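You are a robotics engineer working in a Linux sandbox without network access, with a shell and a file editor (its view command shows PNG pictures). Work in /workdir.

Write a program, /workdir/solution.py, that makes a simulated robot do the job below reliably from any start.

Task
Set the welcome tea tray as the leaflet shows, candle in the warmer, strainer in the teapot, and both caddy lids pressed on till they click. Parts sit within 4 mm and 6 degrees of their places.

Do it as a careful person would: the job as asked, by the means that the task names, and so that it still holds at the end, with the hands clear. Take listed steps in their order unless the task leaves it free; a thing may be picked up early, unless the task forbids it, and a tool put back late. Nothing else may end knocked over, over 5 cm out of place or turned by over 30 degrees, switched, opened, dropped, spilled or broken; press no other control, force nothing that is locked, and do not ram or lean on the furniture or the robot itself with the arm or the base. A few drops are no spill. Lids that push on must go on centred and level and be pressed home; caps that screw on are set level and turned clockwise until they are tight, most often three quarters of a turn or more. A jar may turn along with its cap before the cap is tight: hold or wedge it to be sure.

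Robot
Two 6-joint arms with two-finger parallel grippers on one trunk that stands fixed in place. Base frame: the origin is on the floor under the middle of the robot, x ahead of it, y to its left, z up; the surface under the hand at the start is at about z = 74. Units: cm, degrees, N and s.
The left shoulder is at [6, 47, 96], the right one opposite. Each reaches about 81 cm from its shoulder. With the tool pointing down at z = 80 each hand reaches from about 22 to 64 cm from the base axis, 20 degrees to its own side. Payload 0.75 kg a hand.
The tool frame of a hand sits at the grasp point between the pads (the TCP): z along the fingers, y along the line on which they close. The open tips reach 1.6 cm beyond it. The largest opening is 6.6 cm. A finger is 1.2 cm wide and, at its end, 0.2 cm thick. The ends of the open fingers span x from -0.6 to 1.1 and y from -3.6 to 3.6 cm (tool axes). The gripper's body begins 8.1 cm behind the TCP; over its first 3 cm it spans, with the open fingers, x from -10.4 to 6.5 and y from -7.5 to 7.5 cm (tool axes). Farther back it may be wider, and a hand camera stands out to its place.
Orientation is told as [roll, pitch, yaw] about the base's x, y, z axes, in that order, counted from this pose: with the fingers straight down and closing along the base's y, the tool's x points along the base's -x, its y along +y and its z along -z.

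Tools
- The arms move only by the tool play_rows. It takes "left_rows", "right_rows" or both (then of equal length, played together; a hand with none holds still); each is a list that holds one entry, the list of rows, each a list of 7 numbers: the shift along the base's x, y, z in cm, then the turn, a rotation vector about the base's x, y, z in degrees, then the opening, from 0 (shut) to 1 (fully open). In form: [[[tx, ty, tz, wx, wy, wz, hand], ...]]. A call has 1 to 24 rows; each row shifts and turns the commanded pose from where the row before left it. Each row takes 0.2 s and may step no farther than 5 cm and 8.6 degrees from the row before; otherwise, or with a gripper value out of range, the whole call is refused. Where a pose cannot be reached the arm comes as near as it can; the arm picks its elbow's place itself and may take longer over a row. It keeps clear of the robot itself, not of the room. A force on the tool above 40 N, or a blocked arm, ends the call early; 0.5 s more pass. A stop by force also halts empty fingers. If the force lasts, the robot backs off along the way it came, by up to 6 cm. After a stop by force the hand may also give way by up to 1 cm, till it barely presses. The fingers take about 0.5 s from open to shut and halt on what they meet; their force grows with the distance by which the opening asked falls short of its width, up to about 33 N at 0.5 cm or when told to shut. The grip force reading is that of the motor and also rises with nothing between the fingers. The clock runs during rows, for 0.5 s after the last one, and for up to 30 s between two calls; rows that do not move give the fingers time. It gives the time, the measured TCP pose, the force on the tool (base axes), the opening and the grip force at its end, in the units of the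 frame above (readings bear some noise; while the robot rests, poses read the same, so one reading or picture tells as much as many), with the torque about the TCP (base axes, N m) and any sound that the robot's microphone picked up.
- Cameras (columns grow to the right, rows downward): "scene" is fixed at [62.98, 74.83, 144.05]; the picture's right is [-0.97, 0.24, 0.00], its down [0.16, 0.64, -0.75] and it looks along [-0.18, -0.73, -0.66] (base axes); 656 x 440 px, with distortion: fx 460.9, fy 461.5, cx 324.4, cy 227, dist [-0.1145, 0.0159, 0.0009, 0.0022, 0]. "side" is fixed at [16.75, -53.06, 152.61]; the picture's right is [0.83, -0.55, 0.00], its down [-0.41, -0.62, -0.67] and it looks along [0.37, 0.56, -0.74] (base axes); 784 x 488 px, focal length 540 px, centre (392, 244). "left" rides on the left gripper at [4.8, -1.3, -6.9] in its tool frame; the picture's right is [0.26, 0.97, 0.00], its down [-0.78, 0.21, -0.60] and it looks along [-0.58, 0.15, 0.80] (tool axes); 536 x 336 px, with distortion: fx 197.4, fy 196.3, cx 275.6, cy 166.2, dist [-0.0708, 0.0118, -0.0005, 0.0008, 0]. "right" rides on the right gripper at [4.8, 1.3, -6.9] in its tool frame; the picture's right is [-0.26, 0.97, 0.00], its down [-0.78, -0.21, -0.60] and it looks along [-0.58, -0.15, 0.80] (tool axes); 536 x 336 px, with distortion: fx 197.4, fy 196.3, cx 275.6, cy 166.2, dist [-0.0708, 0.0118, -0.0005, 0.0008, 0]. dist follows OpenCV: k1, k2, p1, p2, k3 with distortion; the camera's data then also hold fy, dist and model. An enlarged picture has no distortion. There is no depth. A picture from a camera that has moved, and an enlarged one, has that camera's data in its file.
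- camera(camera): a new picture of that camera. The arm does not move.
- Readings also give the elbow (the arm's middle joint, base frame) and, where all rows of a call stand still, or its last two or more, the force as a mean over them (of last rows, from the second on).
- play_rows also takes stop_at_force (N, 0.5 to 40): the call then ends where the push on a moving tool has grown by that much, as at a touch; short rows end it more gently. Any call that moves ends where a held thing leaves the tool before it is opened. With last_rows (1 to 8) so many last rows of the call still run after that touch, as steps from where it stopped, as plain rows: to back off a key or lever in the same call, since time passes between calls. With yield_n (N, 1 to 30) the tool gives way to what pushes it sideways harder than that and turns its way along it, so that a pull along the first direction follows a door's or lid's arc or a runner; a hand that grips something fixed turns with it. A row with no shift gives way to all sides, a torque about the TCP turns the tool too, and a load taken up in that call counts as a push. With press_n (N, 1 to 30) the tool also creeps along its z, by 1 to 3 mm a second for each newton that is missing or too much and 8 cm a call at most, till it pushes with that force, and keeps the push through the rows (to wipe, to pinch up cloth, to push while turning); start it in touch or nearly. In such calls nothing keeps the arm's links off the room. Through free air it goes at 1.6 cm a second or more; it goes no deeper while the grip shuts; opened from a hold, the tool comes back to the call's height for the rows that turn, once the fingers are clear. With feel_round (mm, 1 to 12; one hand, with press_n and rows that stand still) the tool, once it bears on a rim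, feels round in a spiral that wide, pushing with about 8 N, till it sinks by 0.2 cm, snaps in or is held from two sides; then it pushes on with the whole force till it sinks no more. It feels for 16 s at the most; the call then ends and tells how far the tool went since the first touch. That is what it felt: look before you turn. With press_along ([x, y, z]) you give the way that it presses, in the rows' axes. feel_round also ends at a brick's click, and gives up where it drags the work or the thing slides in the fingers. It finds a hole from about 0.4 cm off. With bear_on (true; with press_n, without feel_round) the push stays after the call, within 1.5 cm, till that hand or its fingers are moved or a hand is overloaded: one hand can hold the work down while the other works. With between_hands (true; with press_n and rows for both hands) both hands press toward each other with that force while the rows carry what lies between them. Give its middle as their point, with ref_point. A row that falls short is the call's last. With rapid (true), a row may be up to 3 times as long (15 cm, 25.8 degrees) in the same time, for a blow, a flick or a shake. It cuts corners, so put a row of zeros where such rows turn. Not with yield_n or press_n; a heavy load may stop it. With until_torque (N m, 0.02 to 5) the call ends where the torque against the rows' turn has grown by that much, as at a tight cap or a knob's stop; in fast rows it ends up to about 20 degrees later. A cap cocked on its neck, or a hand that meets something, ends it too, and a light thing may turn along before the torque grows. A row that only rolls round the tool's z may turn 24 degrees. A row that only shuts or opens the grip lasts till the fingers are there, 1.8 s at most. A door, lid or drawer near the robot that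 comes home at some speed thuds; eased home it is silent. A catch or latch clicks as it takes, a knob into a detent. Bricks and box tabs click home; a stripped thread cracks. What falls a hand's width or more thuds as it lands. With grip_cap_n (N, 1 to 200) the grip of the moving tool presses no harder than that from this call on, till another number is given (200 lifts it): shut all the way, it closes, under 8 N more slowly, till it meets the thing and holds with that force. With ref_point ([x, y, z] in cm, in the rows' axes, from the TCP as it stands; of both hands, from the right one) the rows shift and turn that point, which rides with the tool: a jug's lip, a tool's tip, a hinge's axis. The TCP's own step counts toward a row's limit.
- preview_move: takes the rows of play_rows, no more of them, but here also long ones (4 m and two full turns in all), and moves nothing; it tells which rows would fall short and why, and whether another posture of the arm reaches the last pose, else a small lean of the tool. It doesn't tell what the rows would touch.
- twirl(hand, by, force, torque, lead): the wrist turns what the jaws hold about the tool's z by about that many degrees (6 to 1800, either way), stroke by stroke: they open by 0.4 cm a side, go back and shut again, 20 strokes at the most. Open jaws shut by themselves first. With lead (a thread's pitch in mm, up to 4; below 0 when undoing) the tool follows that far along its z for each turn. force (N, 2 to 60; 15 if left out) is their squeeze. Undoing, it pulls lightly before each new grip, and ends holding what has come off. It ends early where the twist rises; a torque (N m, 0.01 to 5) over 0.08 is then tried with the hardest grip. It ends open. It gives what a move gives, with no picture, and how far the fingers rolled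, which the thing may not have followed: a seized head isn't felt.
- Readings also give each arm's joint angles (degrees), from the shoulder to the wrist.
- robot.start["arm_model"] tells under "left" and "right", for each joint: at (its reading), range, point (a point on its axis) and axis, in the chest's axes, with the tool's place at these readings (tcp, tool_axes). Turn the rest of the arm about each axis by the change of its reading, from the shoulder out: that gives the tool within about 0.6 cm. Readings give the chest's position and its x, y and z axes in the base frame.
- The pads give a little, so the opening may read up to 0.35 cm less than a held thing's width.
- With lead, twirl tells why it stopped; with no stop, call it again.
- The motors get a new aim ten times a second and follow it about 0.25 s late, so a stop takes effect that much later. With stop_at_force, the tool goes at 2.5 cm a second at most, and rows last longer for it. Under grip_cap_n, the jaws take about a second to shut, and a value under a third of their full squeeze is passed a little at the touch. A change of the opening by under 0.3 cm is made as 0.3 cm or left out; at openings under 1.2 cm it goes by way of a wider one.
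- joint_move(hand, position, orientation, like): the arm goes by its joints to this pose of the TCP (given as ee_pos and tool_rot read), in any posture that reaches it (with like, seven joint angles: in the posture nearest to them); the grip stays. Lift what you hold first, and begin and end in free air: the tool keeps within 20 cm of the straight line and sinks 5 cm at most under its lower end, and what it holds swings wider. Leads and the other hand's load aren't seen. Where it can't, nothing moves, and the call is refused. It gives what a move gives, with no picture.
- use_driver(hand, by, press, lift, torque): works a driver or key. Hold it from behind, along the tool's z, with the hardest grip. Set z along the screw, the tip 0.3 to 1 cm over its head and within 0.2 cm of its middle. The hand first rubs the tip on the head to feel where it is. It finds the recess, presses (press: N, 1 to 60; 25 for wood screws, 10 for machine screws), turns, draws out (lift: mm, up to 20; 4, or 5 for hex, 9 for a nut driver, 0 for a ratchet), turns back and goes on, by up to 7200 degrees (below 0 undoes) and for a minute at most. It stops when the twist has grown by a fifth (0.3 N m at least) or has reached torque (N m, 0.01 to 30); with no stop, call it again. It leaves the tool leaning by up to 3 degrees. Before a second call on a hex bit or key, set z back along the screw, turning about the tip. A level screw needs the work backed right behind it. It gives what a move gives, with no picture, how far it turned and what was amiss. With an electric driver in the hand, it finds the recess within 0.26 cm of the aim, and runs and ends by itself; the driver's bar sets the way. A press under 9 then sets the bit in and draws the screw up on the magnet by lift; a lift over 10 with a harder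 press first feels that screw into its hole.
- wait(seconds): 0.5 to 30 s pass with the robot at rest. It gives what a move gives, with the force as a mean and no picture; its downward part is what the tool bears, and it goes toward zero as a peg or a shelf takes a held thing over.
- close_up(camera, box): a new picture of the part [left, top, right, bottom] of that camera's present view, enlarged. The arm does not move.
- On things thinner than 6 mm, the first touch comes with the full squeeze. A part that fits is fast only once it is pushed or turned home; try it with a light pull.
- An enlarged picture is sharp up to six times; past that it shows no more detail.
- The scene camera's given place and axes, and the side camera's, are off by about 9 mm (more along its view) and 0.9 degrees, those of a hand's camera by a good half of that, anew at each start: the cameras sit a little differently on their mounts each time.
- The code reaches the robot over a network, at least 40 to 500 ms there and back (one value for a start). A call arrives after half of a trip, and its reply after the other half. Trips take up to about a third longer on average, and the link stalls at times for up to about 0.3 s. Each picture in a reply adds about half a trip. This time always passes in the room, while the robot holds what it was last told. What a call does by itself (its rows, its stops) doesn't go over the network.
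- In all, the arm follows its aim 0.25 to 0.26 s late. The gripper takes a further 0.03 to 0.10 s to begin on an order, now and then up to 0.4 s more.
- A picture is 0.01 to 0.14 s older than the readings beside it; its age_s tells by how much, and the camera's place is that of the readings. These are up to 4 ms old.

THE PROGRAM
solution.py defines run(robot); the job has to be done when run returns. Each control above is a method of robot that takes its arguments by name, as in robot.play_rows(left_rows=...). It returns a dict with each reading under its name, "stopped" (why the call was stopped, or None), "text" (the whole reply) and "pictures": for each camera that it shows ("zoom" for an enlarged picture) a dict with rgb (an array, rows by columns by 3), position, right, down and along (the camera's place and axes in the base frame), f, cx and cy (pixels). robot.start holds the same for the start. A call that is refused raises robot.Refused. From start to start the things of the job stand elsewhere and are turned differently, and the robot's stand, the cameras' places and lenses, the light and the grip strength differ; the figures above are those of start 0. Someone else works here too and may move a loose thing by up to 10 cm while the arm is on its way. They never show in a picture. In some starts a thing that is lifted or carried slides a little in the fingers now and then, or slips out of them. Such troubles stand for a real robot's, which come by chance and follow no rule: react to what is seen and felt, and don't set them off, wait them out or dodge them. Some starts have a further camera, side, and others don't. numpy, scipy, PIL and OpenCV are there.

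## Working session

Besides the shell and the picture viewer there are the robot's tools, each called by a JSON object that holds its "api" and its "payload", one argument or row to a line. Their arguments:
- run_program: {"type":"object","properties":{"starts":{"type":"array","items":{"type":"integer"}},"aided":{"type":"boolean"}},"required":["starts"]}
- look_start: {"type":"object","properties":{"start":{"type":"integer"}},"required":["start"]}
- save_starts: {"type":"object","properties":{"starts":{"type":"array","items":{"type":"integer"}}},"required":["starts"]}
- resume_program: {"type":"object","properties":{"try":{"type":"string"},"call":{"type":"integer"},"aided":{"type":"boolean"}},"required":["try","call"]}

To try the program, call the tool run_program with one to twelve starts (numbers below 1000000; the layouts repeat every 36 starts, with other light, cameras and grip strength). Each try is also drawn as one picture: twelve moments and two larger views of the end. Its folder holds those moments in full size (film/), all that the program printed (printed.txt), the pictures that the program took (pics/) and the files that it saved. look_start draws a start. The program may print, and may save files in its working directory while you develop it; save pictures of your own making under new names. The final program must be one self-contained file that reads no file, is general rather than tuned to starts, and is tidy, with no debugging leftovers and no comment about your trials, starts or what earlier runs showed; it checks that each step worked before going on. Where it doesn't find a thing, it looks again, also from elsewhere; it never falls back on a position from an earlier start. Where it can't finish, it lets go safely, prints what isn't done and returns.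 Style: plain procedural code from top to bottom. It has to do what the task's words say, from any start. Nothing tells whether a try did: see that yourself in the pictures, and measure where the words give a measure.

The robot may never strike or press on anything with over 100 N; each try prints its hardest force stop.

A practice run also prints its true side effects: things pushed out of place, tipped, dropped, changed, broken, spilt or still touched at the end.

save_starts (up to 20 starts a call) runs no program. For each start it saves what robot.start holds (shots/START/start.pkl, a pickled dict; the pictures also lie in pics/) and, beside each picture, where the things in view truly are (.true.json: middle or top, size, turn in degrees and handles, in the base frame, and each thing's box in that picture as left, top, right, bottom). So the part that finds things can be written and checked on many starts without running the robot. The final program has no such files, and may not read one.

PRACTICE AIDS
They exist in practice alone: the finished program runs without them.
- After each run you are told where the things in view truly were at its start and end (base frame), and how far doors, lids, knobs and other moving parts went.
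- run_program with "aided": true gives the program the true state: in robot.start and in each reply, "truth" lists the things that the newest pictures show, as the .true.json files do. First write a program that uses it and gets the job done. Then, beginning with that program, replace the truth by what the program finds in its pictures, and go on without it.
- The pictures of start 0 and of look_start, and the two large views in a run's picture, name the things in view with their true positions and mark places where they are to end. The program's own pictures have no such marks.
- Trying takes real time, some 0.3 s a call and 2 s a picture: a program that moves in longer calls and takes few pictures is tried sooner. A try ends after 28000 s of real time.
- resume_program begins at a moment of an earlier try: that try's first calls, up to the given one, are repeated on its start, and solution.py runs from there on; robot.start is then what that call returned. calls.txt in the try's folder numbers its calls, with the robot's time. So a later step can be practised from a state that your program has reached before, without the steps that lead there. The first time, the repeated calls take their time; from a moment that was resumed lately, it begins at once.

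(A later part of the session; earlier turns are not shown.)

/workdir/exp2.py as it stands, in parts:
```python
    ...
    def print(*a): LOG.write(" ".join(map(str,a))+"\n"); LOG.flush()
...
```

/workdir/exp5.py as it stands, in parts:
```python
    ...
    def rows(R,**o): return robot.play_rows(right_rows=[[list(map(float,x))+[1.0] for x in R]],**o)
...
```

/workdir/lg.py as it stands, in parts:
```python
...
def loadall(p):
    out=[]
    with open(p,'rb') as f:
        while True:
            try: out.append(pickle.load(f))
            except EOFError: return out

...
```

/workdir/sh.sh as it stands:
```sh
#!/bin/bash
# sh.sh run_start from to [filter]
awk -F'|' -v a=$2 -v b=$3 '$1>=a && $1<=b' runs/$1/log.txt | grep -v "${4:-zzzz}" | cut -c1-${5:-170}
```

```bash
cd /workdir && cat src/g_plan.py
```

```text
# ------------------------------------------------------------------ planning grips and ways

# How a thing is taken: how far beside its axis (a wall is pinched), how far below its top the fingertips go, its
# width there, the opening on the way, the squeeze, and the hand's greatest tilt.
Grip = collections.namedtuple("Grip", "beside depth width opening squeeze tilt")
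GRIPS = {"warmer": Grip(4.4, 1.6, 0.37, 2.6, 200, 36), "candle": Grip(0, 0.65, 3.78, 5.2, 15, 42),
         "ring": Grip(3.22, 0.7, 0.25, 2.2, 200, 36), "teapot": Grip(0, 0.55, 6.0, 6.6, 200, 42),
         "strainer": Grip(0, 0.57, 4.92, 6.2, 20, 48), "lid": Grip(0, 1.2, 1.6, 3.4, 25, 48),
         "caddy": Grip(0, 2.6, 4.38, 6.0, 20, 54), "cap": Grip(0, 1.15, 4.7, 6.2, 15, 54),
         "cup": Grip(0, 1.5, 5.75, 6.6, 20, 54), "milk": Grip(0, 1.1, 3.6, 5.0, 7, 54),
         "tray": Grip(0, 0.45, TRAY_RIM, 2.4, 200, 30)}
# Where a round thing can be held across its axis, whichever way that points: height over the foot, and width.
WAISTS = {"cup": [(2.8, 5.5), (4.1, 5.65)], "strainer": [(1.3, 4.8), (2.2, 4.8)],
          "caddy": [(1.5, 4.38), (3.0, 4.38), (4.2, 4.38)], "milk": [(1.4, 3.4)], "candle": [(0.9, 3.78)],
          "cap": [(0.8, 4.7)], "lid": [(0.85, 5.4)]}
# How far the pads may go past the axis in such a hold, and what that costs.
OVERREACH = {0.5: 0.0, 0.0: 1.0, -0.7: 10.0, -1.3: 18.0}
# In the tool frame: the point of the pads that grips, and the corner of the shut fingertips that presses.
PAD, TIP = np.array([0.55, 0, 1.3]), np.array([0.8, 0, 1.6])
PUSHES = (10, 18, 25, 31, 37, 43)
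TILTS, AZIMUTHS = np.arange(0, 55, 3.0), np.arange(0, 360, 10.0)
# The fingers open by this much at the least: to let go of a thing, and to get round it.
LET_GO, GET_ROUND = 0.5, 0.7
# A pose of the hand that costs more than this is a tight one.
TIGHT = 10.0
CLUTTER_HEIGHT = 9.0
# The robot's own stand reaches this far ahead and this high.
STAND = (21.0, 85.0)


@functools.cache
def grip_poses(kind):
    """The tool's poses in the thing's frame, by side, tilt and azimuth."""
    grip = GRIPS[kind]
    sides = (1, -1) if grip.beside else (0,)
    side, tilt, azimuth = np.meshgrid(sides, TILTS[TILTS <= grip.tilt], AZIMUTHS, indexing="ij")
    R = rot("z", azimuth) @ rot("y", -tilt) @ DOWN
    height = extent(kind)[1] - grip.depth + R[..., 2, :] @ (PAD - (FINGER[0, 2], 0, FINGER[0, 0]))
    return pose(R, (side * grip.beside)[..., None] * R[..., 1] + height[..., None] * UP - R @ PAD)


def room(points, things, reach=5.0, fill=ROOFED):
    """How far points are from the table, the stand, the clutter (taller at the back) and these things."""
    ahead, high = points[..., 0], points[..., 2] - TABLE
    clutter = lookup(WORLD["clutter"], (points[..., 1::-1] - AREA[0, ::-1]) / 0.5)
    clutter = np.maximum(clutter, high - CLUTTER_HEIGHT - 2 * (ahead - 75).clip(0))
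    stand = np.maximum(ahead - STAND[0], points[..., 2] - STAND[1])
    gaps = np.minimum(np.minimum(high, clutter), np.minimum(stand, reach))
    for thing in things:
        (x, y, z), (radius, height) = middle_of(thing), span_of(thing)
        near = (abs(points[..., 0] - x) < radius + reach) & (abs(points[..., 1] - y) < radius + reach)
        near &= points[..., 2] < z + height + reach
        if near.any():
            gap = distance(thing["kind"], apply(inverse(thing["pose"]), points[near]), fill)
            gaps[near] = np.minimum(gaps[near], gap)
    return gaps


def finger_points(width, step=0.25):
    """Points on the fingers' edges and faces, from the tips upward."""
    corners = finger_sections(np.r_[np.arange(1.6, -3.5, -step), -4.1, -4.7, -6, -7.2], width).swapaxes(0, 1)
    return np.concatenate([corners, (corners + np.roll(corners, 1, 2)) / 2], 2).reshape(-1, 3)


def body_room(hand, tools, things):
    """How far hand and forearm stay from everything at these poses of the tool."""
    elbows = arm_poses(hand, joint_angles(hand, tools))[0]
    wrists = tools[:, :3, 3] - HAND * tools[:, :3, 2]
    forearms = wrists[:, None] + np.linspace(0.15, 1, 6)[:, None] * (elbows - wrists)[:, None]
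    balls = np.concatenate([apply(tools, BALLS[:, :3]), forearms], 1)
    return (room(balls, things, 7.0, SOLID) - np.r_[BALLS[:, 3], [3.5] * 6]).min(1)


def posture_costs(hand, tools):
    """Low where the joints are well within their ranges and the arm is not stretched; infinite out of reach."""
    q = readings_for(hand, tools)
    spare = (UPPER_ARM + FOREARM) * (1 - np.cos(np.radians(q[..., 2] - BEND).clip(0) / 2))
    limits = np.minimum(q - LOWEST, HIGHEST - q)[..., [1, 3, 4, 5]].min(-1)
    costs = (1.2 / (spare + 0.1) + 0.25 * (36 - q[..., 2]).clip(0) + 3 / np.maximum(limits, 0.1)
             + (q[..., 3] / 70) ** 2 + (q[..., 5] / 170) ** 2)
    return np.where((spare > 0.25) & (limits > 1) & (q[..., 2] < 135), costs, np.inf)


def hold_costs(hand, tools, width, lift, others, own=(), margin=-0.12):
    """What these poses of the tool cost, with the fingers so far open, and to be left straight upward."""
    costs = (posture_costs(hand, tools) + posture_costs(hand, raised(tools, lift))) / 2
    able = np.isfinite(costs)
    if able.any():
        points = finger_points(width)
        fingers = (room(apply(tools[able], points), others, 1.5) + 0.15 * (points[:, 2] > 0.8)).min(1)
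        gaps = np.minimum(fingers, body_room(hand, tools[able], others + list(own)) / 2 - 0.1)
        costs[able] += np.where(gaps > margin, 0.5 / np.maximum(gaps, 0.04) + 50 * (0.04 - gaps).clip(0), np.inf)
    return costs


def grip_costs(hand, thing, T, width, lift):
    """What each way of holding the thing costs, were it at the pose T and to be lifted straight from there."""
    tools, others = T @ grip_poses(thing["kind"]), standing(thing, *riders(thing))
    tilts = TILTS[:tools.shape[1], None] / GRIPS[thing["kind"]].tilt
    return hold_costs(hand, tools, width, lift, others, [dict(thing, pose=T)]) + tilts ** 2


def release_width(thing):
    return min((thing["rule"] if thing.get("held") else GRIPS[thing["kind"]]).width + LET_GO, OPEN)


def free_spots(thing, count=14):
    """Bare places on the table, clear of everything else, where the thing can be set down for a new grip."""
    points = grid(np.array([(WORLD["front"], -38), (72, 38)]), 1.5, TABLE + 1.0).reshape(-1, 3).astype(float)
    flat = [dict(other, pose=raised(other["pose"], TABLE - other["pose"][2, 3])) for other in standing(thing)]
    flat.append({"kind": "tray", "pose": WORLD.get("tray goal", THINGS["tray"]["pose"])})
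    gaps = np.min([distance(other["kind"], apply(inverse(other["pose"]), points), SOLID) for other in flat], 0)
    gaps = np.minimum(gaps, lookup(WORLD["clutter"], (points[:, 1::-1] - AREA[0, ::-1]) / 0.5))
    gaps = np.minimum(gaps, points[:, 0] - WORLD["front"] - 0.5) - span_of(thing)[0]
    reaches = np.array([np.linalg.norm(points[:, :2] - SHOULDER[hand][:2], axis=1) for hand in HANDS])
    spots = []
    for reach in (reaches.max(0), reaches[0], reaches[1]):
        worth = np.where(gaps > 0.3, np.minimum(gaps, 3.5) - np.maximum(reach - 50, 0) / 4, -np.inf)
        for _ in range(count // 3 + 1):
            if np.isfinite(worth.max()):
                best = points[np.argmax(worth)]
                worth[np.linalg.norm(points - best, axis=1) < 4] = -np.inf
                if not any(np.array_equal(best[:2], T[:2, 3]) for T in spots):
                    spots.append(upright(*best[:2]))
    return spots


def best_leg(kind, before, after):
    """The cheapest grip for both ends: its cost and its index at each end. Round things may turn on the way."""
    if kind == "teapot":
        index = np.unravel_index(np.argmin(before + after), before.shape)
        return (before + after)[index], index, index
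    sums = before.min(2) + after.min(2)
    index = np.unravel_index(np.argmin(sums), sums.shape)
    return sums[index], index + (before[index].argmin(),), index + (after[index].argmin(),)


def plan_leg(thing, place, rise, detour=False):
    """The next leg of a thing's way to its place: straight there, or to a free spot for a better grip."""
    kind, grip = thing["kind"], GRIPS[thing["kind"]]
    openings = (grip.opening, min(grip.width + GET_ROUND, OPEN))
    both = {hand: np.array([grip_costs(hand, thing, levelled(thing["pose"]), width, 2.0) + 4 * k
                            for k, width in enumerate(openings)]) for hand in HANDS}
    before = {hand: both[hand].min(0) for hand in HANDS}
    after = {hand: grip_costs(hand, thing, place, release_width(thing), rise + 0.5) for hand in HANDS}
    legs = [(*best_leg(kind, before[hand], after[hand] + (np.inf if detour else 0)), hand, place) for hand in HANDS]
    floor = min(before[hand].min() for hand in HANDS) + min(after[hand].min() for hand in HANDS)
    if detour or min(leg[0] for leg in legs) > floor + 5:
        for spot in free_spots(thing):
            between = {hand: grip_costs(hand, thing, spot, grip.opening, 2.0) for hand in HANDS}
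            for turn in range(len(AZIMUTHS)) if kind == "teapot" else (0,):
                turned = {hand: np.roll(between[hand], -turn, 2) for hand in HANDS}
                rest = min(best_leg(kind, turned[hand], after[hand])[0] for hand in HANDS) + 2.5
                for hand in HANDS:
                    cost, first, second = best_leg(kind, before[hand], turned[hand])
                    legs.append((cost + (min(rest, 40) if detour else rest), first, second, hand,
                                 spot @ pose(rot("z", AZIMUTHS[turn]))))
    cost, first, second, hand, end = min(legs, key=lambda leg: leg[0])
    return {"cost": cost, "hand": hand, "grip": grip_poses(kind)[first], "spot": None if end is place else end,
            "rule": grip._replace(opening=openings[both[hand][(slice(None), *first)].argmin()]), "from above": True}


@functools.cache
def holds_across(kind):
    """Every hold across a round thing's axis: the tool's poses by hold and azimuth, the widths, and the costs."""
    holds = []
    for (height, width), pitch, beyond in itertools.product(WAISTS[kind], range(-180, 180, 6), OVERREACH):
        T = tool_pose(height * UP, 0, pitch) @ pose(p=(0, 0, beyond) - PAD)
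        if distance(kind, apply(T, finger_points(width + 0.3))).min() > -0.05:
            holds.append((pose(rot("z", AZIMUTHS)) @ T, width, OVERREACH[beyond]))
    return [np.array(column) for column in zip(*holds)]


def costs_across(hand, thing, tools, opening):
    """What these poses of the tool cost in a hold across the thing's axis."""
    tilts = np.degrees(np.arccos(np.clip(-tools[..., 2, 2], -1, 1)))
    costs = (tilts / 45) ** 2 + (tools[..., 2, 1] / 0.3) ** 2 + np.where(tilts < 64, 0, np.inf)
    able = np.isfinite(costs)
    costs[able] += hold_costs(hand, tools[able], opening, 2.0, standing(thing))
    return costs


def plan_turn(thing):
    """The next leg for a thing that has fallen over or is hard to reach: to a free spot, upright or on its side."""
    kind, best = thing["kind"], {"cost": np.inf}
    if kind not in WAISTS or things_on(thing):
        return best
    grips, widths, extra = holds_across(kind)
    rule = GRIPS[kind]._replace(depth=2.5, opening=min(2 * extent(kind)[0] + 1.3, OPEN))
    tools = thing["pose"] @ grips
    before = {hand: 0.7 * costs_across(hand, thing, tools, rule.opening) + extra[:, None]
              + 0.3 * costs_across(hand, thing, tools @ pose(p=(0, 0, -4)), rule.opening) for hand in HANDS}
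    for spot in free_spots(thing, 3):
        # The teapot's lid cannot be turned all the way: it drops upright from a slant.
        ends = np.array([resting(kind, spot[:3, 3], slant, np.arange(0, 360, 20.0))
                         for slant in (35 if kind == "lid" else 0, LEANS[kind][0])])
        tools = ends[:, :, None, None] @ grips[:, ::len(AZIMUTHS) // 2]
        after = {hand: costs_across(hand, thing, tools, rule.opening).min(3) for hand in HANDS}
        rest = np.min([(after[hand][1] + after[hand][0].min(0) + extra).min(1) for hand in HANDS], 0) + 5
        for hand in HANDS:
            costs = before[hand].min(1) + after[hand] + np.array([np.zeros_like(rest), rest])[..., None]
            stage, yaw, hold = np.unravel_index(costs.argmin(), costs.shape)
            if costs.min() < best["cost"]:
                best = {"cost": costs.min(), "hand": hand, "grip": grips[hold, before[hand][hold].argmin()],
                        "spot": ends[stage, yaw], "rule": rule._replace(width=float(widths[hold])), "from above": False}
    return best


def plan_end(thing, places, rise, any_turn):
    """Which of these places suits the grip on a held thing best, turned and slanted which way. None if none does."""
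    turns, best = pose(rot("z", np.arange(0, 360, 5.0) if any_turn else np.zeros(1))), (np.inf, None)
    for slant in (0, 2, -2):
        if best[0] > 3:
            slanted = nudged(np.eye(4), np.r_[0, 0, 0, slant * thing["grip"][1, :3]])
            ends = (np.reshape(places, (-1, 1, 4, 4)) @ turns).reshape(-1, 4, 4) @ slanted
            tools = ends @ inverse(thing["grip"])
            level = abs(tools[:, 2, 1]) < abs(tools[:, 2, 1]).min() + 0.06
            costs = abs(slant) + hold_costs(thing["hand"], tools[level], release_width(thing), rise + 0.5,
                                            standing(*riders(thing)), margin=-0.2)
            best = (costs.min(), ends[level][costs.argmin()]) if costs.min() < best[0] else best
    return best[1]


def hardest_place(T):
    """What it costs to get at the worst place in the leaflet's order, with the tray at the pose T."""
    filled, worst = [{"kind": "tray", "pose": T}], 0.0
    for step in STEPS:
        ends = [{"kind": KINDS[place], "pose": T @ seat_pose(place)} for place in step]
        for place, end in zip(step, ends):
            tools = end["pose"] @ grip_poses(end["kind"])[:, ::2 - (place == "candle")]
            costs = [hold_costs(hand, tools, release_width(end), SEATS[place][2] + 0.5, filled, [end])
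                     for hand in HANDS]
            worst = max(worst, np.min(costs))
            if worst > 1.5 * TIGHT:
                return np.inf
        filled += ends
    return worst


def swept_by_tray(end):
    """Points on the tray's sides on its way to this pose."""
    start, corners = THINGS["tray"]["pose"], np.array([(1, 1), (-1, 1), (-1, -1), (1, -1), (1, 1)]) * TRAY_HALF
    sides = [along(np.r_[a, z], np.r_[b, z], 0.7) for a, b in zip(corners, corners[1:]) for z in (0.4, 1.2, TRAY_TOP)]
    step = difference(end, start)
    return np.vstack([apply(nudged(start, step * share), np.vstack(sides)) for share in (0.3, 0.65, 1)])


def in_the_way(points, gap):
    """The loose things that come so near to these points."""
    return [thing for thing in standing()
            if is_loose(thing) and distance(thing["kind"], apply(inverse(thing["pose"]), points)).min() < gap]


def tray_slides(lengths):
    """Poses so far from the tray's first one, toward the robot, to which it can slide; the easiest first."""
    options = []
    for shift in {tuple(rot("z", bearing) @ (length, 0, 0)) for length in lengths for bearing in range(90, 271, 30)}:
        for turn in range(-24, 25, 8):
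            end = nudged(WORLD["tray home"], np.r_[shift, 0, 0, turn])
            points, step = swept_by_tray(end), difference(end, THINGS["tray"]["pose"])
            effort, hindering = np.linalg.norm(step[:3]) + abs(step[5]) / 3, in_the_way(points, 0.8)
            free = room(points[points[:, 2] > TABLE + 2], []).min() > 0.5
            if effort > 1 and free and not any(thing.get("stuck") for thing in hindering):
                options.append((effort + 3 * len(hindering), end))
    return [end for _, end in sorted(options, key=lambda option: option[0])]


def plan_tray():
    """A pose close to the tray's first one from which all places can be filled in order. None if it is to stay."""
    T, home = THINGS["tray"]["pose"], WORLD["tray home"]
    best = (hardest_place(T), home if np.linalg.norm((T - home)[:3, 3]) > 4.8 else None)
    if best[0] < TIGHT:
        return None
    for lengths in ((0, 2.2, 4.0), (6.5, 9.0)):
        for end in tray_slides(lengths):
            cost = hardest_place(end)
            if cost < 0.6 * TIGHT:
                return end
            best = (cost + 3, end) if cost + 3 < best[0] else best
        if np.isfinite(best[0]):
            break
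    return best[1]


def plan_pinch(end):
    """The hand and the grip on the rim with which the tray slides to this pose with little twisting."""
    tray, (x, y) = THINGS["tray"], np.subtract(TRAY_HALF, TRAY_RIM / 2)
    places = np.array([upright(u, v, 0) for u in np.linspace(-12, 12, 7) for v in (-y, y)]
                      + [upright(u, v, 0, 90) for u in (-x, x) for v in np.linspace(-7.5, 7.5, 5)])
    grips = places[:, None, None] @ grip_poses("tray")[0, :, ::len(AZIMUTHS) // 2]
    step = difference(inverse(tray["pose"]) @ end, np.eye(4))
    slide = unit(np.r_[step[:2], 12 * np.radians(step[5])])
    twists = abs(12 * slide[2] - np.cross(places[:, :3, 3], slide * (1, 1, 0))[:, 2])
    costs = np.array([sum(hold_costs(hand, T @ grips, GRIPS["tray"].opening, 2.0, standing(tray), [dict(tray, pose=T)])
                          for T in (tray["pose"], end)) + twists[:, None, None] / 3
                      + (TILTS[:grips.shape[1], None] / 20) ** 2 for hand in HANDS])
    best = np.unravel_index(costs.argmin(), costs.shape)
    note("pinch", HANDS[best[0]], places[best[1], :2, 3], "tilt", TILTS[best[2]], "cost %.1f" % costs[best], "twist %.1f" % twists[best[1]])  #D
    if not np.isfinite(costs[best]):
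        raise Trouble("no hand gets at the tray")
    return HANDS[best[0]], grips[best[1:]]


def carried_points(hand):
    """Points on the fingers, and round what they hold, in the tool's frame."""
    points = [finger_points(max(ARMS[hand]["width"], ARMS[hand]["opening"] * OPEN), 1.2)]
    thing = held_thing()
    if thing and thing["hand"] == hand:
        radius, height = extent(thing["kind"])
        rings = [(0, 0, radius / 2), (0, 0, radius), (0, height, radius)]
        if thing["kind"] == "teapot":
            rings = [(0, z, r) for r, z in section("teapot")[1:11:2]] + [(x, z - r, r) for x, z, r in sum(TUBES, [])]
        points += [apply(thing["grip"], circle(x, 0, z, r, 1.2)[0]) for x, z, r in rings]
    return np.vstack(points)


def clear_levels(hand, tools, ends):
    """How high each pose on these ways has to be raised to pass over everything; less is asked near the ends."""
    points, things = carried_points(hand), standing()
    to_end = np.min([np.linalg.norm((tools - true_tool(hand, q))[..., :2, 3], axis=-1) for q in ends], 0)
    margin = np.minimum(1.0 + 0.3 * to_end, 2.2) if held_thing() else 2.4
    lift, step = np.full(tools.shape[:-2], 31.5), 16.0
    for _ in range(6):
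        T = true_tool(hand, with_bent_elbow(hand, raised(tools, lift - step), ends)).reshape(-1, 4, 4)
        gaps = np.minimum(room(apply(T, points), things, 2.5).min(1), body_room(hand, T, things))
        lift, step = lift - step * (gaps.reshape(lift.shape) > margin), step / 2
    return np.where(lift > 0, tools[..., 2, 3] + lift, 0)


def way_over(hand, goal):
    """Up, across and down to the goal. What is held goes round tall things if it can, so as to stay low."""
    ends, start = [ARMS[hand]["q"], within_reach(hand, goal)], true_tool(hand)
    count = int((abs(ends[1] - ends[0]) * (1, 1, 0.6, 0.3, 0.4, 0.2)).max() / 1.5) + 4
    tools = true_tool(hand, np.linspace(*ends, count))[None]
    if held_thing():
        low = raised(tools, min(start[2, 3], goal[2, 3]) - tools[..., 2, 3])
        bulges = np.outer([0, 0.15, -0.15, 0.3, -0.3, 0.45, -0.45], np.sin(np.linspace(0, np.pi, count)))
        tools = np.concatenate([tools, shifted(low, bulges[..., None] * np.cross(UP, (goal - start)[:3, 3]))])
    levels = clear_levels(hand, tools, ends)
    levels[:, [0, -1]] = np.maximum(levels[:, [0, -1]], (start[2, 3], goal[2, 3]))
    apart = abs(np.subtract.outer(np.arange(count), np.arange(count)))
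    slack = np.where(np.isin(np.arange(count), (0, count - 1)), 0, 2)
    levels = (levels[:, None] - (apart - slack).clip(0) * (1.3 if held_thing() else 0.8)).max(2)
    tools = raised(tools, (levels - tools[..., 2, 3]).clip(0))
    ways = with_bent_elbow(hand, tools, ends)
    places = true_tool(hand, ways)[..., :3, 3]
    heights = places[:, 1:, 2] - min(start[2, 3], goal[2, 3]) + 3
    costs = (np.linalg.norm(np.diff(places, axis=1), axis=2) * heights).sum(1)
    over_table = places[..., 0].min(1) > min(places[0, :, 0].min() - 0.5, WORLD["front"] + 4)
    good = over_table & (abs(np.diff(ways, axis=1)).max((1, 2)) < 16)
    best = np.where(good | (np.arange(len(ways)) == 0), costs, np.inf).argmin()
    lifts = tools[best, [0, -1], 2, 3] - (start[2, 3], goal[2, 3])
    up, down = (with_bent_elbow(hand, raised(T, np.linspace(0, lift, int(abs(lift) / 1.5) + 2)), ends)
                for T, lift in zip((start, goal), lifts))
    return [*up[1:], *ways[best, 1:-1], *down[::-1]]
```

View /workdir/runs/026_start406/film.png

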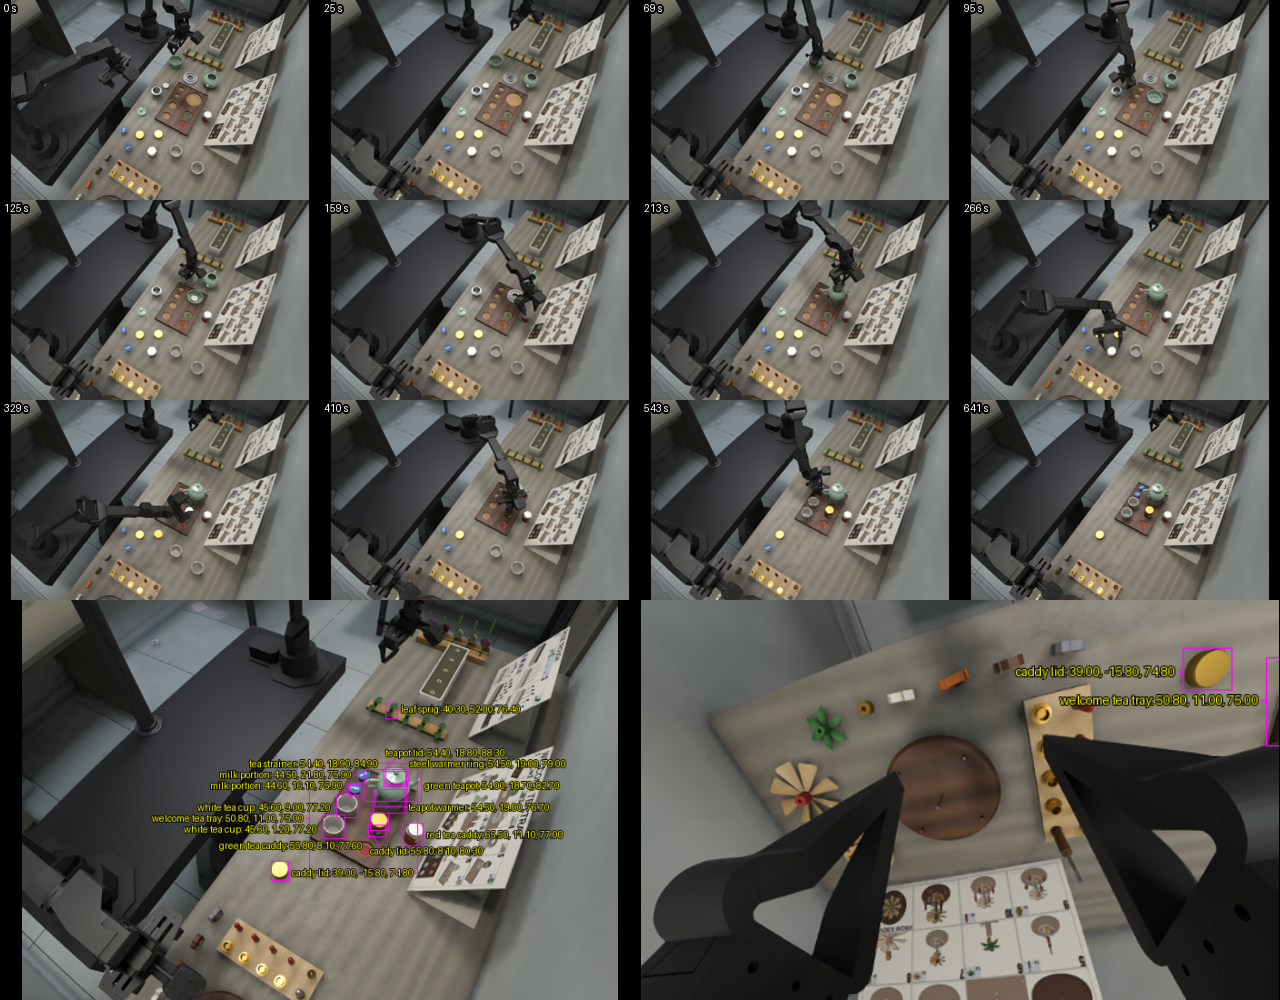

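```bash
cd /workdir && export OMP_NUM_THREADS=1 OPENBLAS_NUM_THREADS=1 && cat src/d_arms.py && ./sh.sh 026_start406 86 96 && python3 - <<'E'
from lg import *
np.set_printoptions(precision=2,suppress=True,linewidth=200,floatmode='fixed')
for run,a,b,h in (('026_start406',86,96,'left'),('024_start330',350,360,'right'),('024_start346',136,146,'left')):
    print(run)
    for m in loadall(f'runs/{run}/moves.pkl'):
        if a<=m['call']<=b:
            r=m['r']; rows=m['k'].get(h+'_rows'); print(m['call'],m['name'],len(rows[0]) if rows else '', 'q',np.array(r[h+'_joint angles']),'aim',m['aims'][h],'F',r[h+'_contact_force'],np.array(r[h+'_ee_pos']),r[h+'_width'])
E
```

```text
# ------------------------------------------------------------------ the arms
# The motors sag and stick, so each joint is told more than it is to go: ARMS keeps what it was last told ("aim"),
# where it reads ("q") and by how much it sags. "errors" are what the cameras tell about the readings: six joint
# offsets, and six numbers of slack in the tool's own frame.

HANDS = ("left", "right")
SIDE = {"left": -1, "right": 1}
SHOULDER = {"left": np.array([6.0, 47.0, 96.0]), "right": np.array([6.0, -47.0, 96.0])}
UPPER_ARM, BEND, FOREARM, HAND = np.hypot(30, 6), np.degrees(np.arctan2(6, 30)), 30.0, 20.0
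LOWEST = np.array([-170, -100, 19, -170, 10, -170])
HIGHEST = np.array([170, 69.8, 170, 170, 122, 170])
SAG = np.array([0, 1.1, 0.6, 0, 0.1, 0])
STICK = np.array([0.22, 0.72, 0.42, 0.18, 0.18, 0.25])
STIFFNESS = np.array([0.75, 4.6, 4.0, 0.18, 0.65, 0.18])  # N m per degree
DOWN = np.diag([-1.0, 1.0, -1.0])
ARMS, SOUNDS = {}, []


class Trouble(Exception):
    """A step did not go as planned."""


def arm_poses(hand, q):
    """The elbow's place and the tool's pose for joint angles."""
    waist = rot("z", SIDE[hand] * q[..., 0])
    elbow = SHOULDER[hand] + (waist @ rot("y", q[..., 1] + BEND))[..., 2] * UPPER_ARM
    forearm = waist @ rot("y", q[..., 1] + q[..., 2])
    R = forearm @ rot("z", SIDE[hand] * q[..., 3]) @ rot("y", q[..., 4]) @ rot("z", SIDE[hand] * q[..., 5])
    return elbow, pose(R, elbow + forearm[..., 2] * FOREARM + R[..., 2] * HAND)


def joint_angles(hand, T):
    """Joint angles for tool poses; the arm is straight where a pose is too far."""
    x, y, z = np.moveaxis(T[..., :3, 3] - HAND * T[..., :3, 2] - SHOULDER[hand], -1, 0)
    cosine = (x * x + y * y + z * z - UPPER_ARM ** 2 - FOREARM ** 2) / (2 * UPPER_ARM * FOREARM)
    elbow = np.arccos(np.clip(cosine, -1, 1))
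    shoulder = np.arctan2(np.hypot(x, y), z) - np.arctan2(FOREARM * np.sin(elbow), UPPER_ARM + FOREARM * np.cos(elbow))
    waist, shoulder, elbow = np.degrees([np.arctan2(y, x), shoulder, elbow])
    M = (rot("z", waist) @ rot("y", shoulder + elbow)).swapaxes(-1, -2) @ T[..., :3, :3]
    twist, pitch, roll = np.degrees([np.arctan2(M[..., 1, 2], M[..., 0, 2]), np.arccos(np.clip(M[..., 2, 2], -1, 1)),
                                     np.arctan2(M[..., 2, 1], -M[..., 2, 0])])
    side = SIDE[hand]
    return np.stack([side * waist, shoulder - BEND, elbow + BEND, side * twist, pitch, side * roll], -1)


def true_tool(hand, q=None, errors=None):
    """Where the fingers truly are at these readings."""
    errors = ARMS[hand]["errors"] if errors is None else errors
    return arm_poses(hand, (ARMS[hand]["q"] if q is None else q) + errors[:6])[1] @ nudged(np.eye(4), errors[6:])


def readings_for(hand, T):
    """The readings at which the fingers truly have these poses."""
    errors = ARMS[hand]["errors"]
    return joint_angles(hand, T @ inverse(nudged(np.eye(4), errors[6:]))) - errors[:6]


def within_reach(hand, T, elbow=LOWEST[2]):
    """Readings for the poses, or for the nearest ones toward the shoulder that leave the elbow bent so far."""
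    back = unit((SHOULDER[hand] - T[..., :3, 3] + HAND * T[..., :3, 2]) * (1, 1, 0))
    pull, step = np.full(T.shape[:-2], 12.75), 6.4
    for _ in range(8):
        q = readings_for(hand, shifted(T, (pull - step)[..., None] * back))
        pull, step = pull - step * ((q[..., 2] >= elbow) & (q[..., 1] <= HIGHEST[1])), step / 2
    return np.clip(readings_for(hand, shifted(T, pull[..., None] * back)), LOWEST - 3, HIGHEST + 3)


def with_bent_elbow(hand, T, ends):
    """Readings for poses on a way. Away from its ends the elbow stays bent: a straight arm reads false forces."""
    gaps = [np.linalg.norm(T[..., :3, 3] - true_tool(hand, q)[:3, 3], axis=-1) for q in ends]
    return within_reach(hand, T, np.min([q[2] + 4 * gap for q, gap in zip(ends, gaps)], 0).clip(LOWEST[2], 36))


def tool_pose(place, azimuth, tilt=0.0):
    """Fingers down, closing level, then tilted toward the azimuth. The camera is on the far side from it."""
    return pose(rot("z", azimuth) @ rot("y", -tilt) @ DOWN, place)


def take_readings(reply):
    if reply.get("heard"):
        SOUNDS.append(str(reply["heard"]))
    for hand, arm in ARMS.items():
        if hand + "_ee_pos" not in reply:
            continue
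        R = Rotation.from_euler("xyz", reply[hand + "_tool_rot"], degrees=True).as_matrix() @ DOWN
        arm["read"], arm["width"] = pose(R, reply[hand + "_ee_pos"]), reply[hand + "_width"]
        q = np.delete(np.array(reply[hand + "_joint angles"], float), 2)
        poses = arm_poses(hand, q + np.vstack([np.zeros(6), 0.1 * np.eye(6)]))[1]
        weights = np.array([30, 30, 30, 8, 8, 8])
        J = np.array([difference(T, poses[0]) * 10 * weights for T in poses[1:]]).T
        arm["q"] = q + np.linalg.solve(J.T @ J + 100 * np.eye(6), J.T @ (difference(arm["read"], poses[0]) * weights))
    return reply


def eased(length):
    """Positions along a way, a step of 1 at the most, that speed up and slow down gently."""
    count = 2
    while True:
        k = np.arange(count)
        steps = np.minimum(1, np.minimum(0.2 + 0.3 * k, 0.06 + 0.1 * k[::-1] + 0.045 * k[::-1] ** 2))
        if steps.sum() >= length:
            return np.cumsum(steps) * length / steps.sum()
        count += 1


def rows_through(hand, aims, pace):
    """Rows that take the arm through these aims, in calls of at most 24, each with the aim at its end."""
    fine = np.vstack([np.linspace(a, b, 8, endpoint=False) for a, b in zip(aims, aims[1:])] + [aims[-1]])
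    poses = arm_poses(hand, fine)[1]
    shifts = np.linalg.norm(np.diff(poses[:, :3, 3], axis=0), axis=1)
    turns = Rotation.from_matrix(poses[1:, :3, :3] @ poses[:-1, :3, :3].swapaxes(1, 2)).magnitude()
    sizes = np.max([shifts / 4.3, np.degrees(turns) / 7.6, abs(np.diff(fine, axis=0)).max(1) / 12], 0)
    way = np.r_[0, np.cumsum(sizes / pace + 1e-9)]
    count = int(way[-1] / 19.5) + 1
    calls, last = [], poses[0]
    for k in range(count):
        marks = k * way[-1] / count + eased(way[-1] / count)
        q = np.array([np.interp(marks, way, fine[:, j]) for j in range(6)]).T
        rows = []
        for T in arm_poses(hand, q)[1]:
            rows.append(difference(T, last).tolist() + [ARMS[hand]["opening"]])
            last = T
        calls.append((rows, q[-1]))
    return calls


def play(robot, hand, rows, **options):
    reply = take_readings(robot.play_rows(**{hand + "_rows": [rows]}, **options))
    if reply["stopped"]:
        ARMS[hand]["aim"], ARMS[hand]["astray"] = ARMS[hand]["q"] - ARMS[hand]["sag"], True
    return reply


def aim_through(robot, hand, aims, pace):
    for rows, aim in rows_through(hand, [ARMS[hand]["aim"]] + aims, pace):
        ARMS[hand]["aim"] = aim
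        reply = play(robot, hand, rows)
        if reply["stopped"]:
            raise Trouble(f"the {hand} arm was {reply['stopped']}")
    return reply


def move(robot, hand, way, pace=1.0, free=True):
    """Takes the joints through these readings. Only a move through free air tells about the sag."""
    arm = ARMS[hand]
    start, lead, aims = arm["q"], arm["aim"] - arm["q"] + arm["sag"], []
    for before, q in zip([start] + list(way), way):
        moving = abs(q - before) > 0.02
        lead = np.where(moving, STICK * np.sign(q - before), lead)
        if before is start:
            aims.append(start - arm["sag"] + lead)
        aims.append(np.clip(q - arm["sag"] + lead, LOWEST - 4, HIGHEST + (4, 0.1, 4, 4, 4, 4)))
    aim_through(robot, hand, aims, pace)
    if free:
        lag = arm["q"] - arm["aim"]
        followed = moving & ((arm["q"] - start) * np.sign(lead) > 0.03) | (abs(q - start) > 3)
        sag = np.where(followed, lag + lead.clip(-STICK, STICK), np.clip(arm["sag"], lag - STICK, lag + STICK))
        sag = np.where(moving & ~followed, lag + np.sign(lead) * (STICK - 0.1), sag)
        arm["sag"] = arm["sag"] + (sag - arm["sag"]) * np.clip(0.35 + abs(sag - arm["sag"]) / 2, 0, 0.85)


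def straight_way(hand, start, goal):
    step = difference(goal, start)
    count = int(max(np.linalg.norm(step[:3]) / 1.5, np.linalg.norm(step[3:]) / 8)) + 1
    return list(within_reach(hand, np.array([nudged(start, step * k / count) for k in range(1, count + 1)])))


def levers(hand, q, point):
    """A point of the tool: its place, and how far it goes for one degree of each joint."""
    places = apply(true_tool(hand, q + np.vstack([np.zeros(6), 0.1 * np.eye(6)])), point[None])[:, 0]
    return places[0], (places[1:] - places[0]).T * 10


def push_offsets(hand, q, point, force):
    """How far beyond their readings the joints are to be told to go for a push straight down at this point."""
    return -np.degrees(levers(hand, q, point)[1][2]) / 100 * force / STIFFNESS


def rise_by(robot, hand, height, pace=0.5):
    move(robot, hand, straight_way(hand, true_tool(hand), raised(true_tool(hand), height)), pace)


def way_to(hand, goal, point):
    """A straight way that brings a point of the tool to its place in the goal; if short, with the wrist at rest."""
    q, place = ARMS[hand]["q"].copy(), apply(goal, point)
    if np.linalg.norm(apply(true_tool(hand), point) - place) < 2:
        for _ in range(4):
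            here, J = levers(hand, q, point)
            q[:3] += np.linalg.solve(J[:, :3].T @ J[:, :3] + 2e-4 * np.eye(3), J[:, :3].T @ (place - here))
        T = true_tool(hand, q)
        if (np.linalg.norm(difference(T, goal)[3:]) < 1.8 and np.linalg.norm(apply(T, point) - place) < 0.03
                and q[2] > LOWEST[2] - 3 and q[1] < HIGHEST[1] + 0.3):
            return [q]
    return straight_way(hand, true_tool(hand), goal)


def steer(robot, hand, goal, point, sideways=0.05, upward=0.12, tries=6):
    """Moves till the point of the tool reads as near to its place as asked. Gives what is left over."""
    for attempt in range(tries + 1):
        miss = apply(true_tool(hand), point) - apply(goal, point)
        turn = np.linalg.norm(difference(true_tool(hand), goal)[3:])
        if attempt == tries or np.hypot(*miss[:2]) < sideways and abs(miss[2]) < upward and turn < 2.2:
            return miss
        move(robot, hand, way_to(hand, goal, point), 0.5)


def set_fingers(robot, hand, width, force=200):
    ARMS[hand]["opening"] = float(np.clip(width / OPEN, 0, 1))
    return play(robot, hand, [[0, 0, 0, 0, 0, 0, ARMS[hand]["opening"]]] * 2, grip_cap_n=force)


def go_by_joints(robot, hand, T):
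    """A move to a pose that is given outright, so that the arm's aim is known again."""
    arm, q = ARMS[hand], joint_angles(hand, T)
    angles = Rotation.from_matrix(T[:3, :3] @ DOWN).as_euler("xyz", degrees=True)
    take_readings(robot.joint_move(hand=hand, position=T[:3, 3].tolist(), orientation=angles.tolist(),
                                   like=np.insert(q, 2, 0).tolist()))
    arm.update(aim=q, sag=SAG.copy(), astray=False)
86|   let go level 0.75 [0.04 0.04 0.07] askew 0.76 [0.03 0.04 0.11] lean 0.5 turn 0.0
86|   seat ring lost False
86|   first red caddy 1.9 -> inf
86|red caddy -> red caddy left cost 7.8 tilt 33 spot True
88|   locate 0.67 [ 0.00  0.00 -0.01  0.03 -0.00  0.00]
91|   locate 0.74 [-0.01  0.00  0.00  0.03  0.05 -0.00]
94|TROUBLE the hand does not get at the red caddy
96|teapot -> teapot left cost 1.8 tilt 6 spot False
026_start406
87 play_rows 11 q [31.50 60.10  0.00 39.30 -0.20 47.40  2.50] aim [30.96 59.04 38.92 -0.05 46.66  2.83] F [-15.1, 8.3, 1.7] [65.31 10.74 84.17] 6.02
89 play_rows 5 q [31.00 61.20  0.00 41.00  0.20 44.20  2.30] aim [30.48 60.49 40.73  0.66 44.17  1.78] F [0.0, -2.8, 2.8] [65.60 11.15 82.32] 6.02
90 play_rows 5 q [30.90 64.50  0.00 40.70  0.80 41.60  1.80] aim [30.45 63.43 39.99  0.73 41.28  1.66] F [-13.6, 7.2, 3.9] [65.59 11.17 79.02] 6.02
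92 play_rows 4 q [30.90 64.50  0.00 41.10  0.50 41.40  1.80] aim [30.39 61.73 41.05  0.73 41.28  1.66] F [8.5, -5.5, -3.5] [65.53 11.31 78.73] 6.02
93 play_rows 4 q [30.90 64.40  0.00 41.10  0.90 42.00  1.60] aim [30.85 61.36 41.22  0.73 41.28  1.66] F [5.8, -4.0, -5.7] [65.35 11.30 78.74] 6.02
94 play_rows 4 q [30.90 64.10  0.00 39.80  0.80 42.10  1.60] aim [30.39 61.41 39.88  0.73 41.28  1.66] F [2.7, -1.8, -3.3] [65.90 11.02 79.95] 6.02
95 wait  q [30.80 64.10  0.00 39.80  0.80 42.00  1.60] aim [30.39 61.41 39.88  0.73 41.28  1.66] F [5.9, -4.0, -3.7] [65.94 11.00 80.04] 6.02
96 play_rows 6 q [30.80 60.80  0.00 38.90  0.70 46.60  1.60] aim [30.39 58.18 38.07  0.70 46.39  1.71] F [-0.8, 0.3, -4.0] [65.81 11.09 83.76] 6.02
024_start330
350 play_rows 14 q [22.10 61.00  0.00 40.20 -3.40 40.30  4.30] aim [21.77 58.73 42.25 -3.59 38.53  4.91] F [0.1, -0.6, 1.7] [ 72.10 -21.04  83.91] 6.61
352 play_rows 5 q [21.80 61.30  0.00 43.60 -2.60 37.30  3.80] aim [21.53 59.67 45.18 -2.88 36.19  4.05] F [3.1, 2.4, 2.3] [ 71.58 -21.37  81.67] 6.61
353 play_rows 4 q [21.80 61.60  0.00 42.40 -2.80 38.10  3.80] aim [21.46 59.75 43.82 -2.88 36.19  4.05] F [-16.4, -7.0, 2.8] [ 71.78 -21.36  81.98] 6.61
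354 play_rows 5 q [21.80 63.30  0.00 42.90 -3.30 35.40  4.20] aim [21.46 61.76 44.76 -3.43 34.00  4.62] F [2.8, 0.7, 2.2] [ 71.89 -21.43  80.12] 6.61
355 play_rows 3 q [21.80 63.60  0.00 43.50 -3.60 35.00  4.50] aim [21.96 61.80 44.94 -3.43 34.00  4.62] F [5.5, 2.1, 1.1] [ 71.73 -21.54  79.52] 6.61
357 play_rows 5 q [21.80 63.30  0.00 41.70 -3.00 36.30  4.10] aim [22.04 60.34 43.95 -3.43 34.00  4.62] F [-11.8, -5.7, -1.1] [ 72.10 -21.25  80.79] 6.61
358 play_rows 6 q [21.80 64.20  0.00 42.70 -2.90 35.30  4.30] aim [21.57 62.35 44.77 -3.43 34.00  4.62] F [-0.8, 0.3, 2.1] [ 71.75 -21.35  79.19] 6.61
359 play_rows 5 q [21.70 64.20  0.00 42.90 -2.80 35.70  4.00] aim [21.48 60.42 45.16 -3.43 34.00  4.62] F [19.8, 7.2, -5.3] [ 71.57 -21.53  78.95] 6.61
360 wait  q [21.70 64.20  0.00 42.90 -2.90 35.70  4.00] aim [21.48 60.42 45.16 -3.43 34.00  4.62] F [18.2, 7.3, -5.2] [ 71.57 -21.55  78.98] 6.61
024_start346
136 play_rows 3 q [ 12.50  59.50   0.00  41.00  29.80  76.70 -85.80] aim [ 12.94  56.59  41.61  30.07  76.09 -86.04] F [3.3, -0.3, -4.1] [62.29 24.56 83.24] 6.57
137 play_rows 4 q [ 12.50  59.40   0.00  39.00  29.80  77.30 -85.80] aim [ 12.44  56.46  40.41  30.07  76.09 -86.04] F [12.1, -2.3, -2.0] [62.87 24.41 84.42] 6.57
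138 play_rows 5 q [ 12.50  59.30   0.00  41.90  29.70  76.10 -85.90] aim [ 12.36  58.21  41.89  30.07  76.09 -86.04] F [8.0, -2.9, 0.2] [62.20 24.65 82.92] 6.57
139 play_rows 5 q [ 12.50  59.40   0.00  40.00  29.80  77.10 -85.80] aim [ 12.83  56.25  40.78  30.07  76.09 -86.04] F [1.5, -0.1, -3.6] [62.59 24.55 83.87] 6.57
140 play_rows 5 q [ 12.50  60.80   0.00  38.40  29.60  77.10 -85.70] aim [ 12.85  59.33  39.88  30.07  76.09 -86.04] F [1.7, 0.3, 3.5] [62.90 24.54 83.23] 6.54
141 play_rows 4 q [ 12.40  59.90   0.00  40.40  30.20  76.90 -85.70] aim [ 12.91  59.36  41.40  30.07  76.09 -86.04] F [-4.9, 1.4, 5.9] [62.39 24.57 83.13] 6.54
143 play_rows 4 q [ 12.50  60.50   0.00  39.30  30.20  76.90 -85.70] aim [ 13.38  60.00  40.37  30.07  76.09 -86.04] F [-13.2, 4.8, 9.0] [62.71 24.46 83.18] 6.57
144 play_rows 4 q [ 12.40  60.20   0.00  40.00  30.70  76.80 -85.70] aim [ 13.65  60.06  41.82  30.07  76.09 -86.04] F [5.1, 0.8, 13.5] [62.46 24.39 83.13] 6.57
145 play_rows 3 q [ 12.60  60.00   0.00  40.70  31.00  76.70 -85.70] aim [ 13.88  60.38  41.96  30.07  76.09 -86.04] F [5.1, 0.3, 16.5] [62.24 24.17 83.10] 6.57
146 wait  q [ 13.00  60.00   0.00  40.60  31.00  77.10 -85.70] aim [ 13.88  60.38  41.96  30.07  76.09 -86.04] F [-10.5, 4.9, 16.1] [61.97 23.79 83.06] 6.61
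```

```bash
cd /workdir && export OMP_NUM_THREADS=1 OPENBLAS_NUM_THREADS=1 && cat moved.py | cut -c1-220; python3 moved.py 2>&1 | tail -40; for f in runs/02[1-46]_*/log.txt; do n=$(grep -c "tray to" $f); [ $n -gt 2 ] && echo $f $n $(grep -c slid $f); done; grep -H "|   first" runs/02[1-46]_*/log.txt | cut -c6-100
```

```text
# prints when a thing that was not in the hand changed its true pose
import sys,glob
from lg import *
for r in sorted(glob.glob('runs/%s*'%sys.argv[1])):
    S=[s for s in loadall(r+'/snaps.pkl') if s['truth']]; last={}; out=[]
    log=[l for l in open(r+'/log.txt') if ' -> ' in l and 'centre' not in l and 'first' not in l or '|press' in l or '|pinch' in l]
    for s in S:
        act=[l for l in log if int(l.split('|')[0])<s['call']]
        act=act[-1].split(' cost')[0] if act else ''
        for t in [t for t in s['truth'] if t['name'] not in('leaf sprig','thin red candle')]:
            if t['name'] in('white tea cup','milk portion','caddy lid'):
                c=[k for k in last if k[0]==t['name'] and np.linalg.norm(np.subtract(last[k][0]['centre'],t['centre']))<2]
                key=c[0] if c else (t['name'],s['call'],tuple(t['centre']))
            else: key=(t['name'],)
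            if key in last:
                o,c0=last[key]; d=np.subtract(t['centre'],o['centre']); dy=(t['yaw']-o['yaw']+180)%360-180
                short={'welcome tea tray':'pinch','teapot warmer':'warmer','warmer candle':'candle','steel warmer ring':'ring','green teapot':'teapot','tea strainer':'strainer','teapot lid':'lid','white tea cup':'cup','m
                acts=[l.split('|')[1] for l in log if int(l.split('|')[0])<s['call']]; n=sum(int(l.split('|')[0])>=c0 for l in log if int(l.split('|')[0])<s['call'])
                own=any(a.startswith(short) or a.startswith('press') and short in('cap','red','green') for a in acts[-n-1:])
                if not own and (np.linalg.norm(d)>.22 or abs(dy)>1.5 and short in('teapot','pinch') or abs(dy)>8): out.append('   %d-%d %s d %s yaw %+d during %s'%(c0,s['call'],t['name'],d.round(1),dy,act))
            last[key]=(t,s['call'])
    print(r); print('\n'.join(out))
Traceback (most recent call last):
  File "/workdir/moved.py", line 4, in <module>
    for r in sorted(glob.glob('runs/%s*'%sys.argv[1])):
                                         ~~~~~~~~^^^
IndexError: list index out of range
runs/022_start280/log.txt 3 1
runs/022_start282/log.txt 3 1
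runs/024_start352/log.txt 3 1
runs/024_start354/log.txt 3 1
023_start293/log.txt:30|   first milk 2 2.9 -> inf
023_start293/log.txt:161|   first place red caddy 1.8 -> 2.8
023_start298/log.txt:84|   first red caddy 1.9 -> inf
026_start406/log.txt:86|   first red caddy 1.9 -> inf
```

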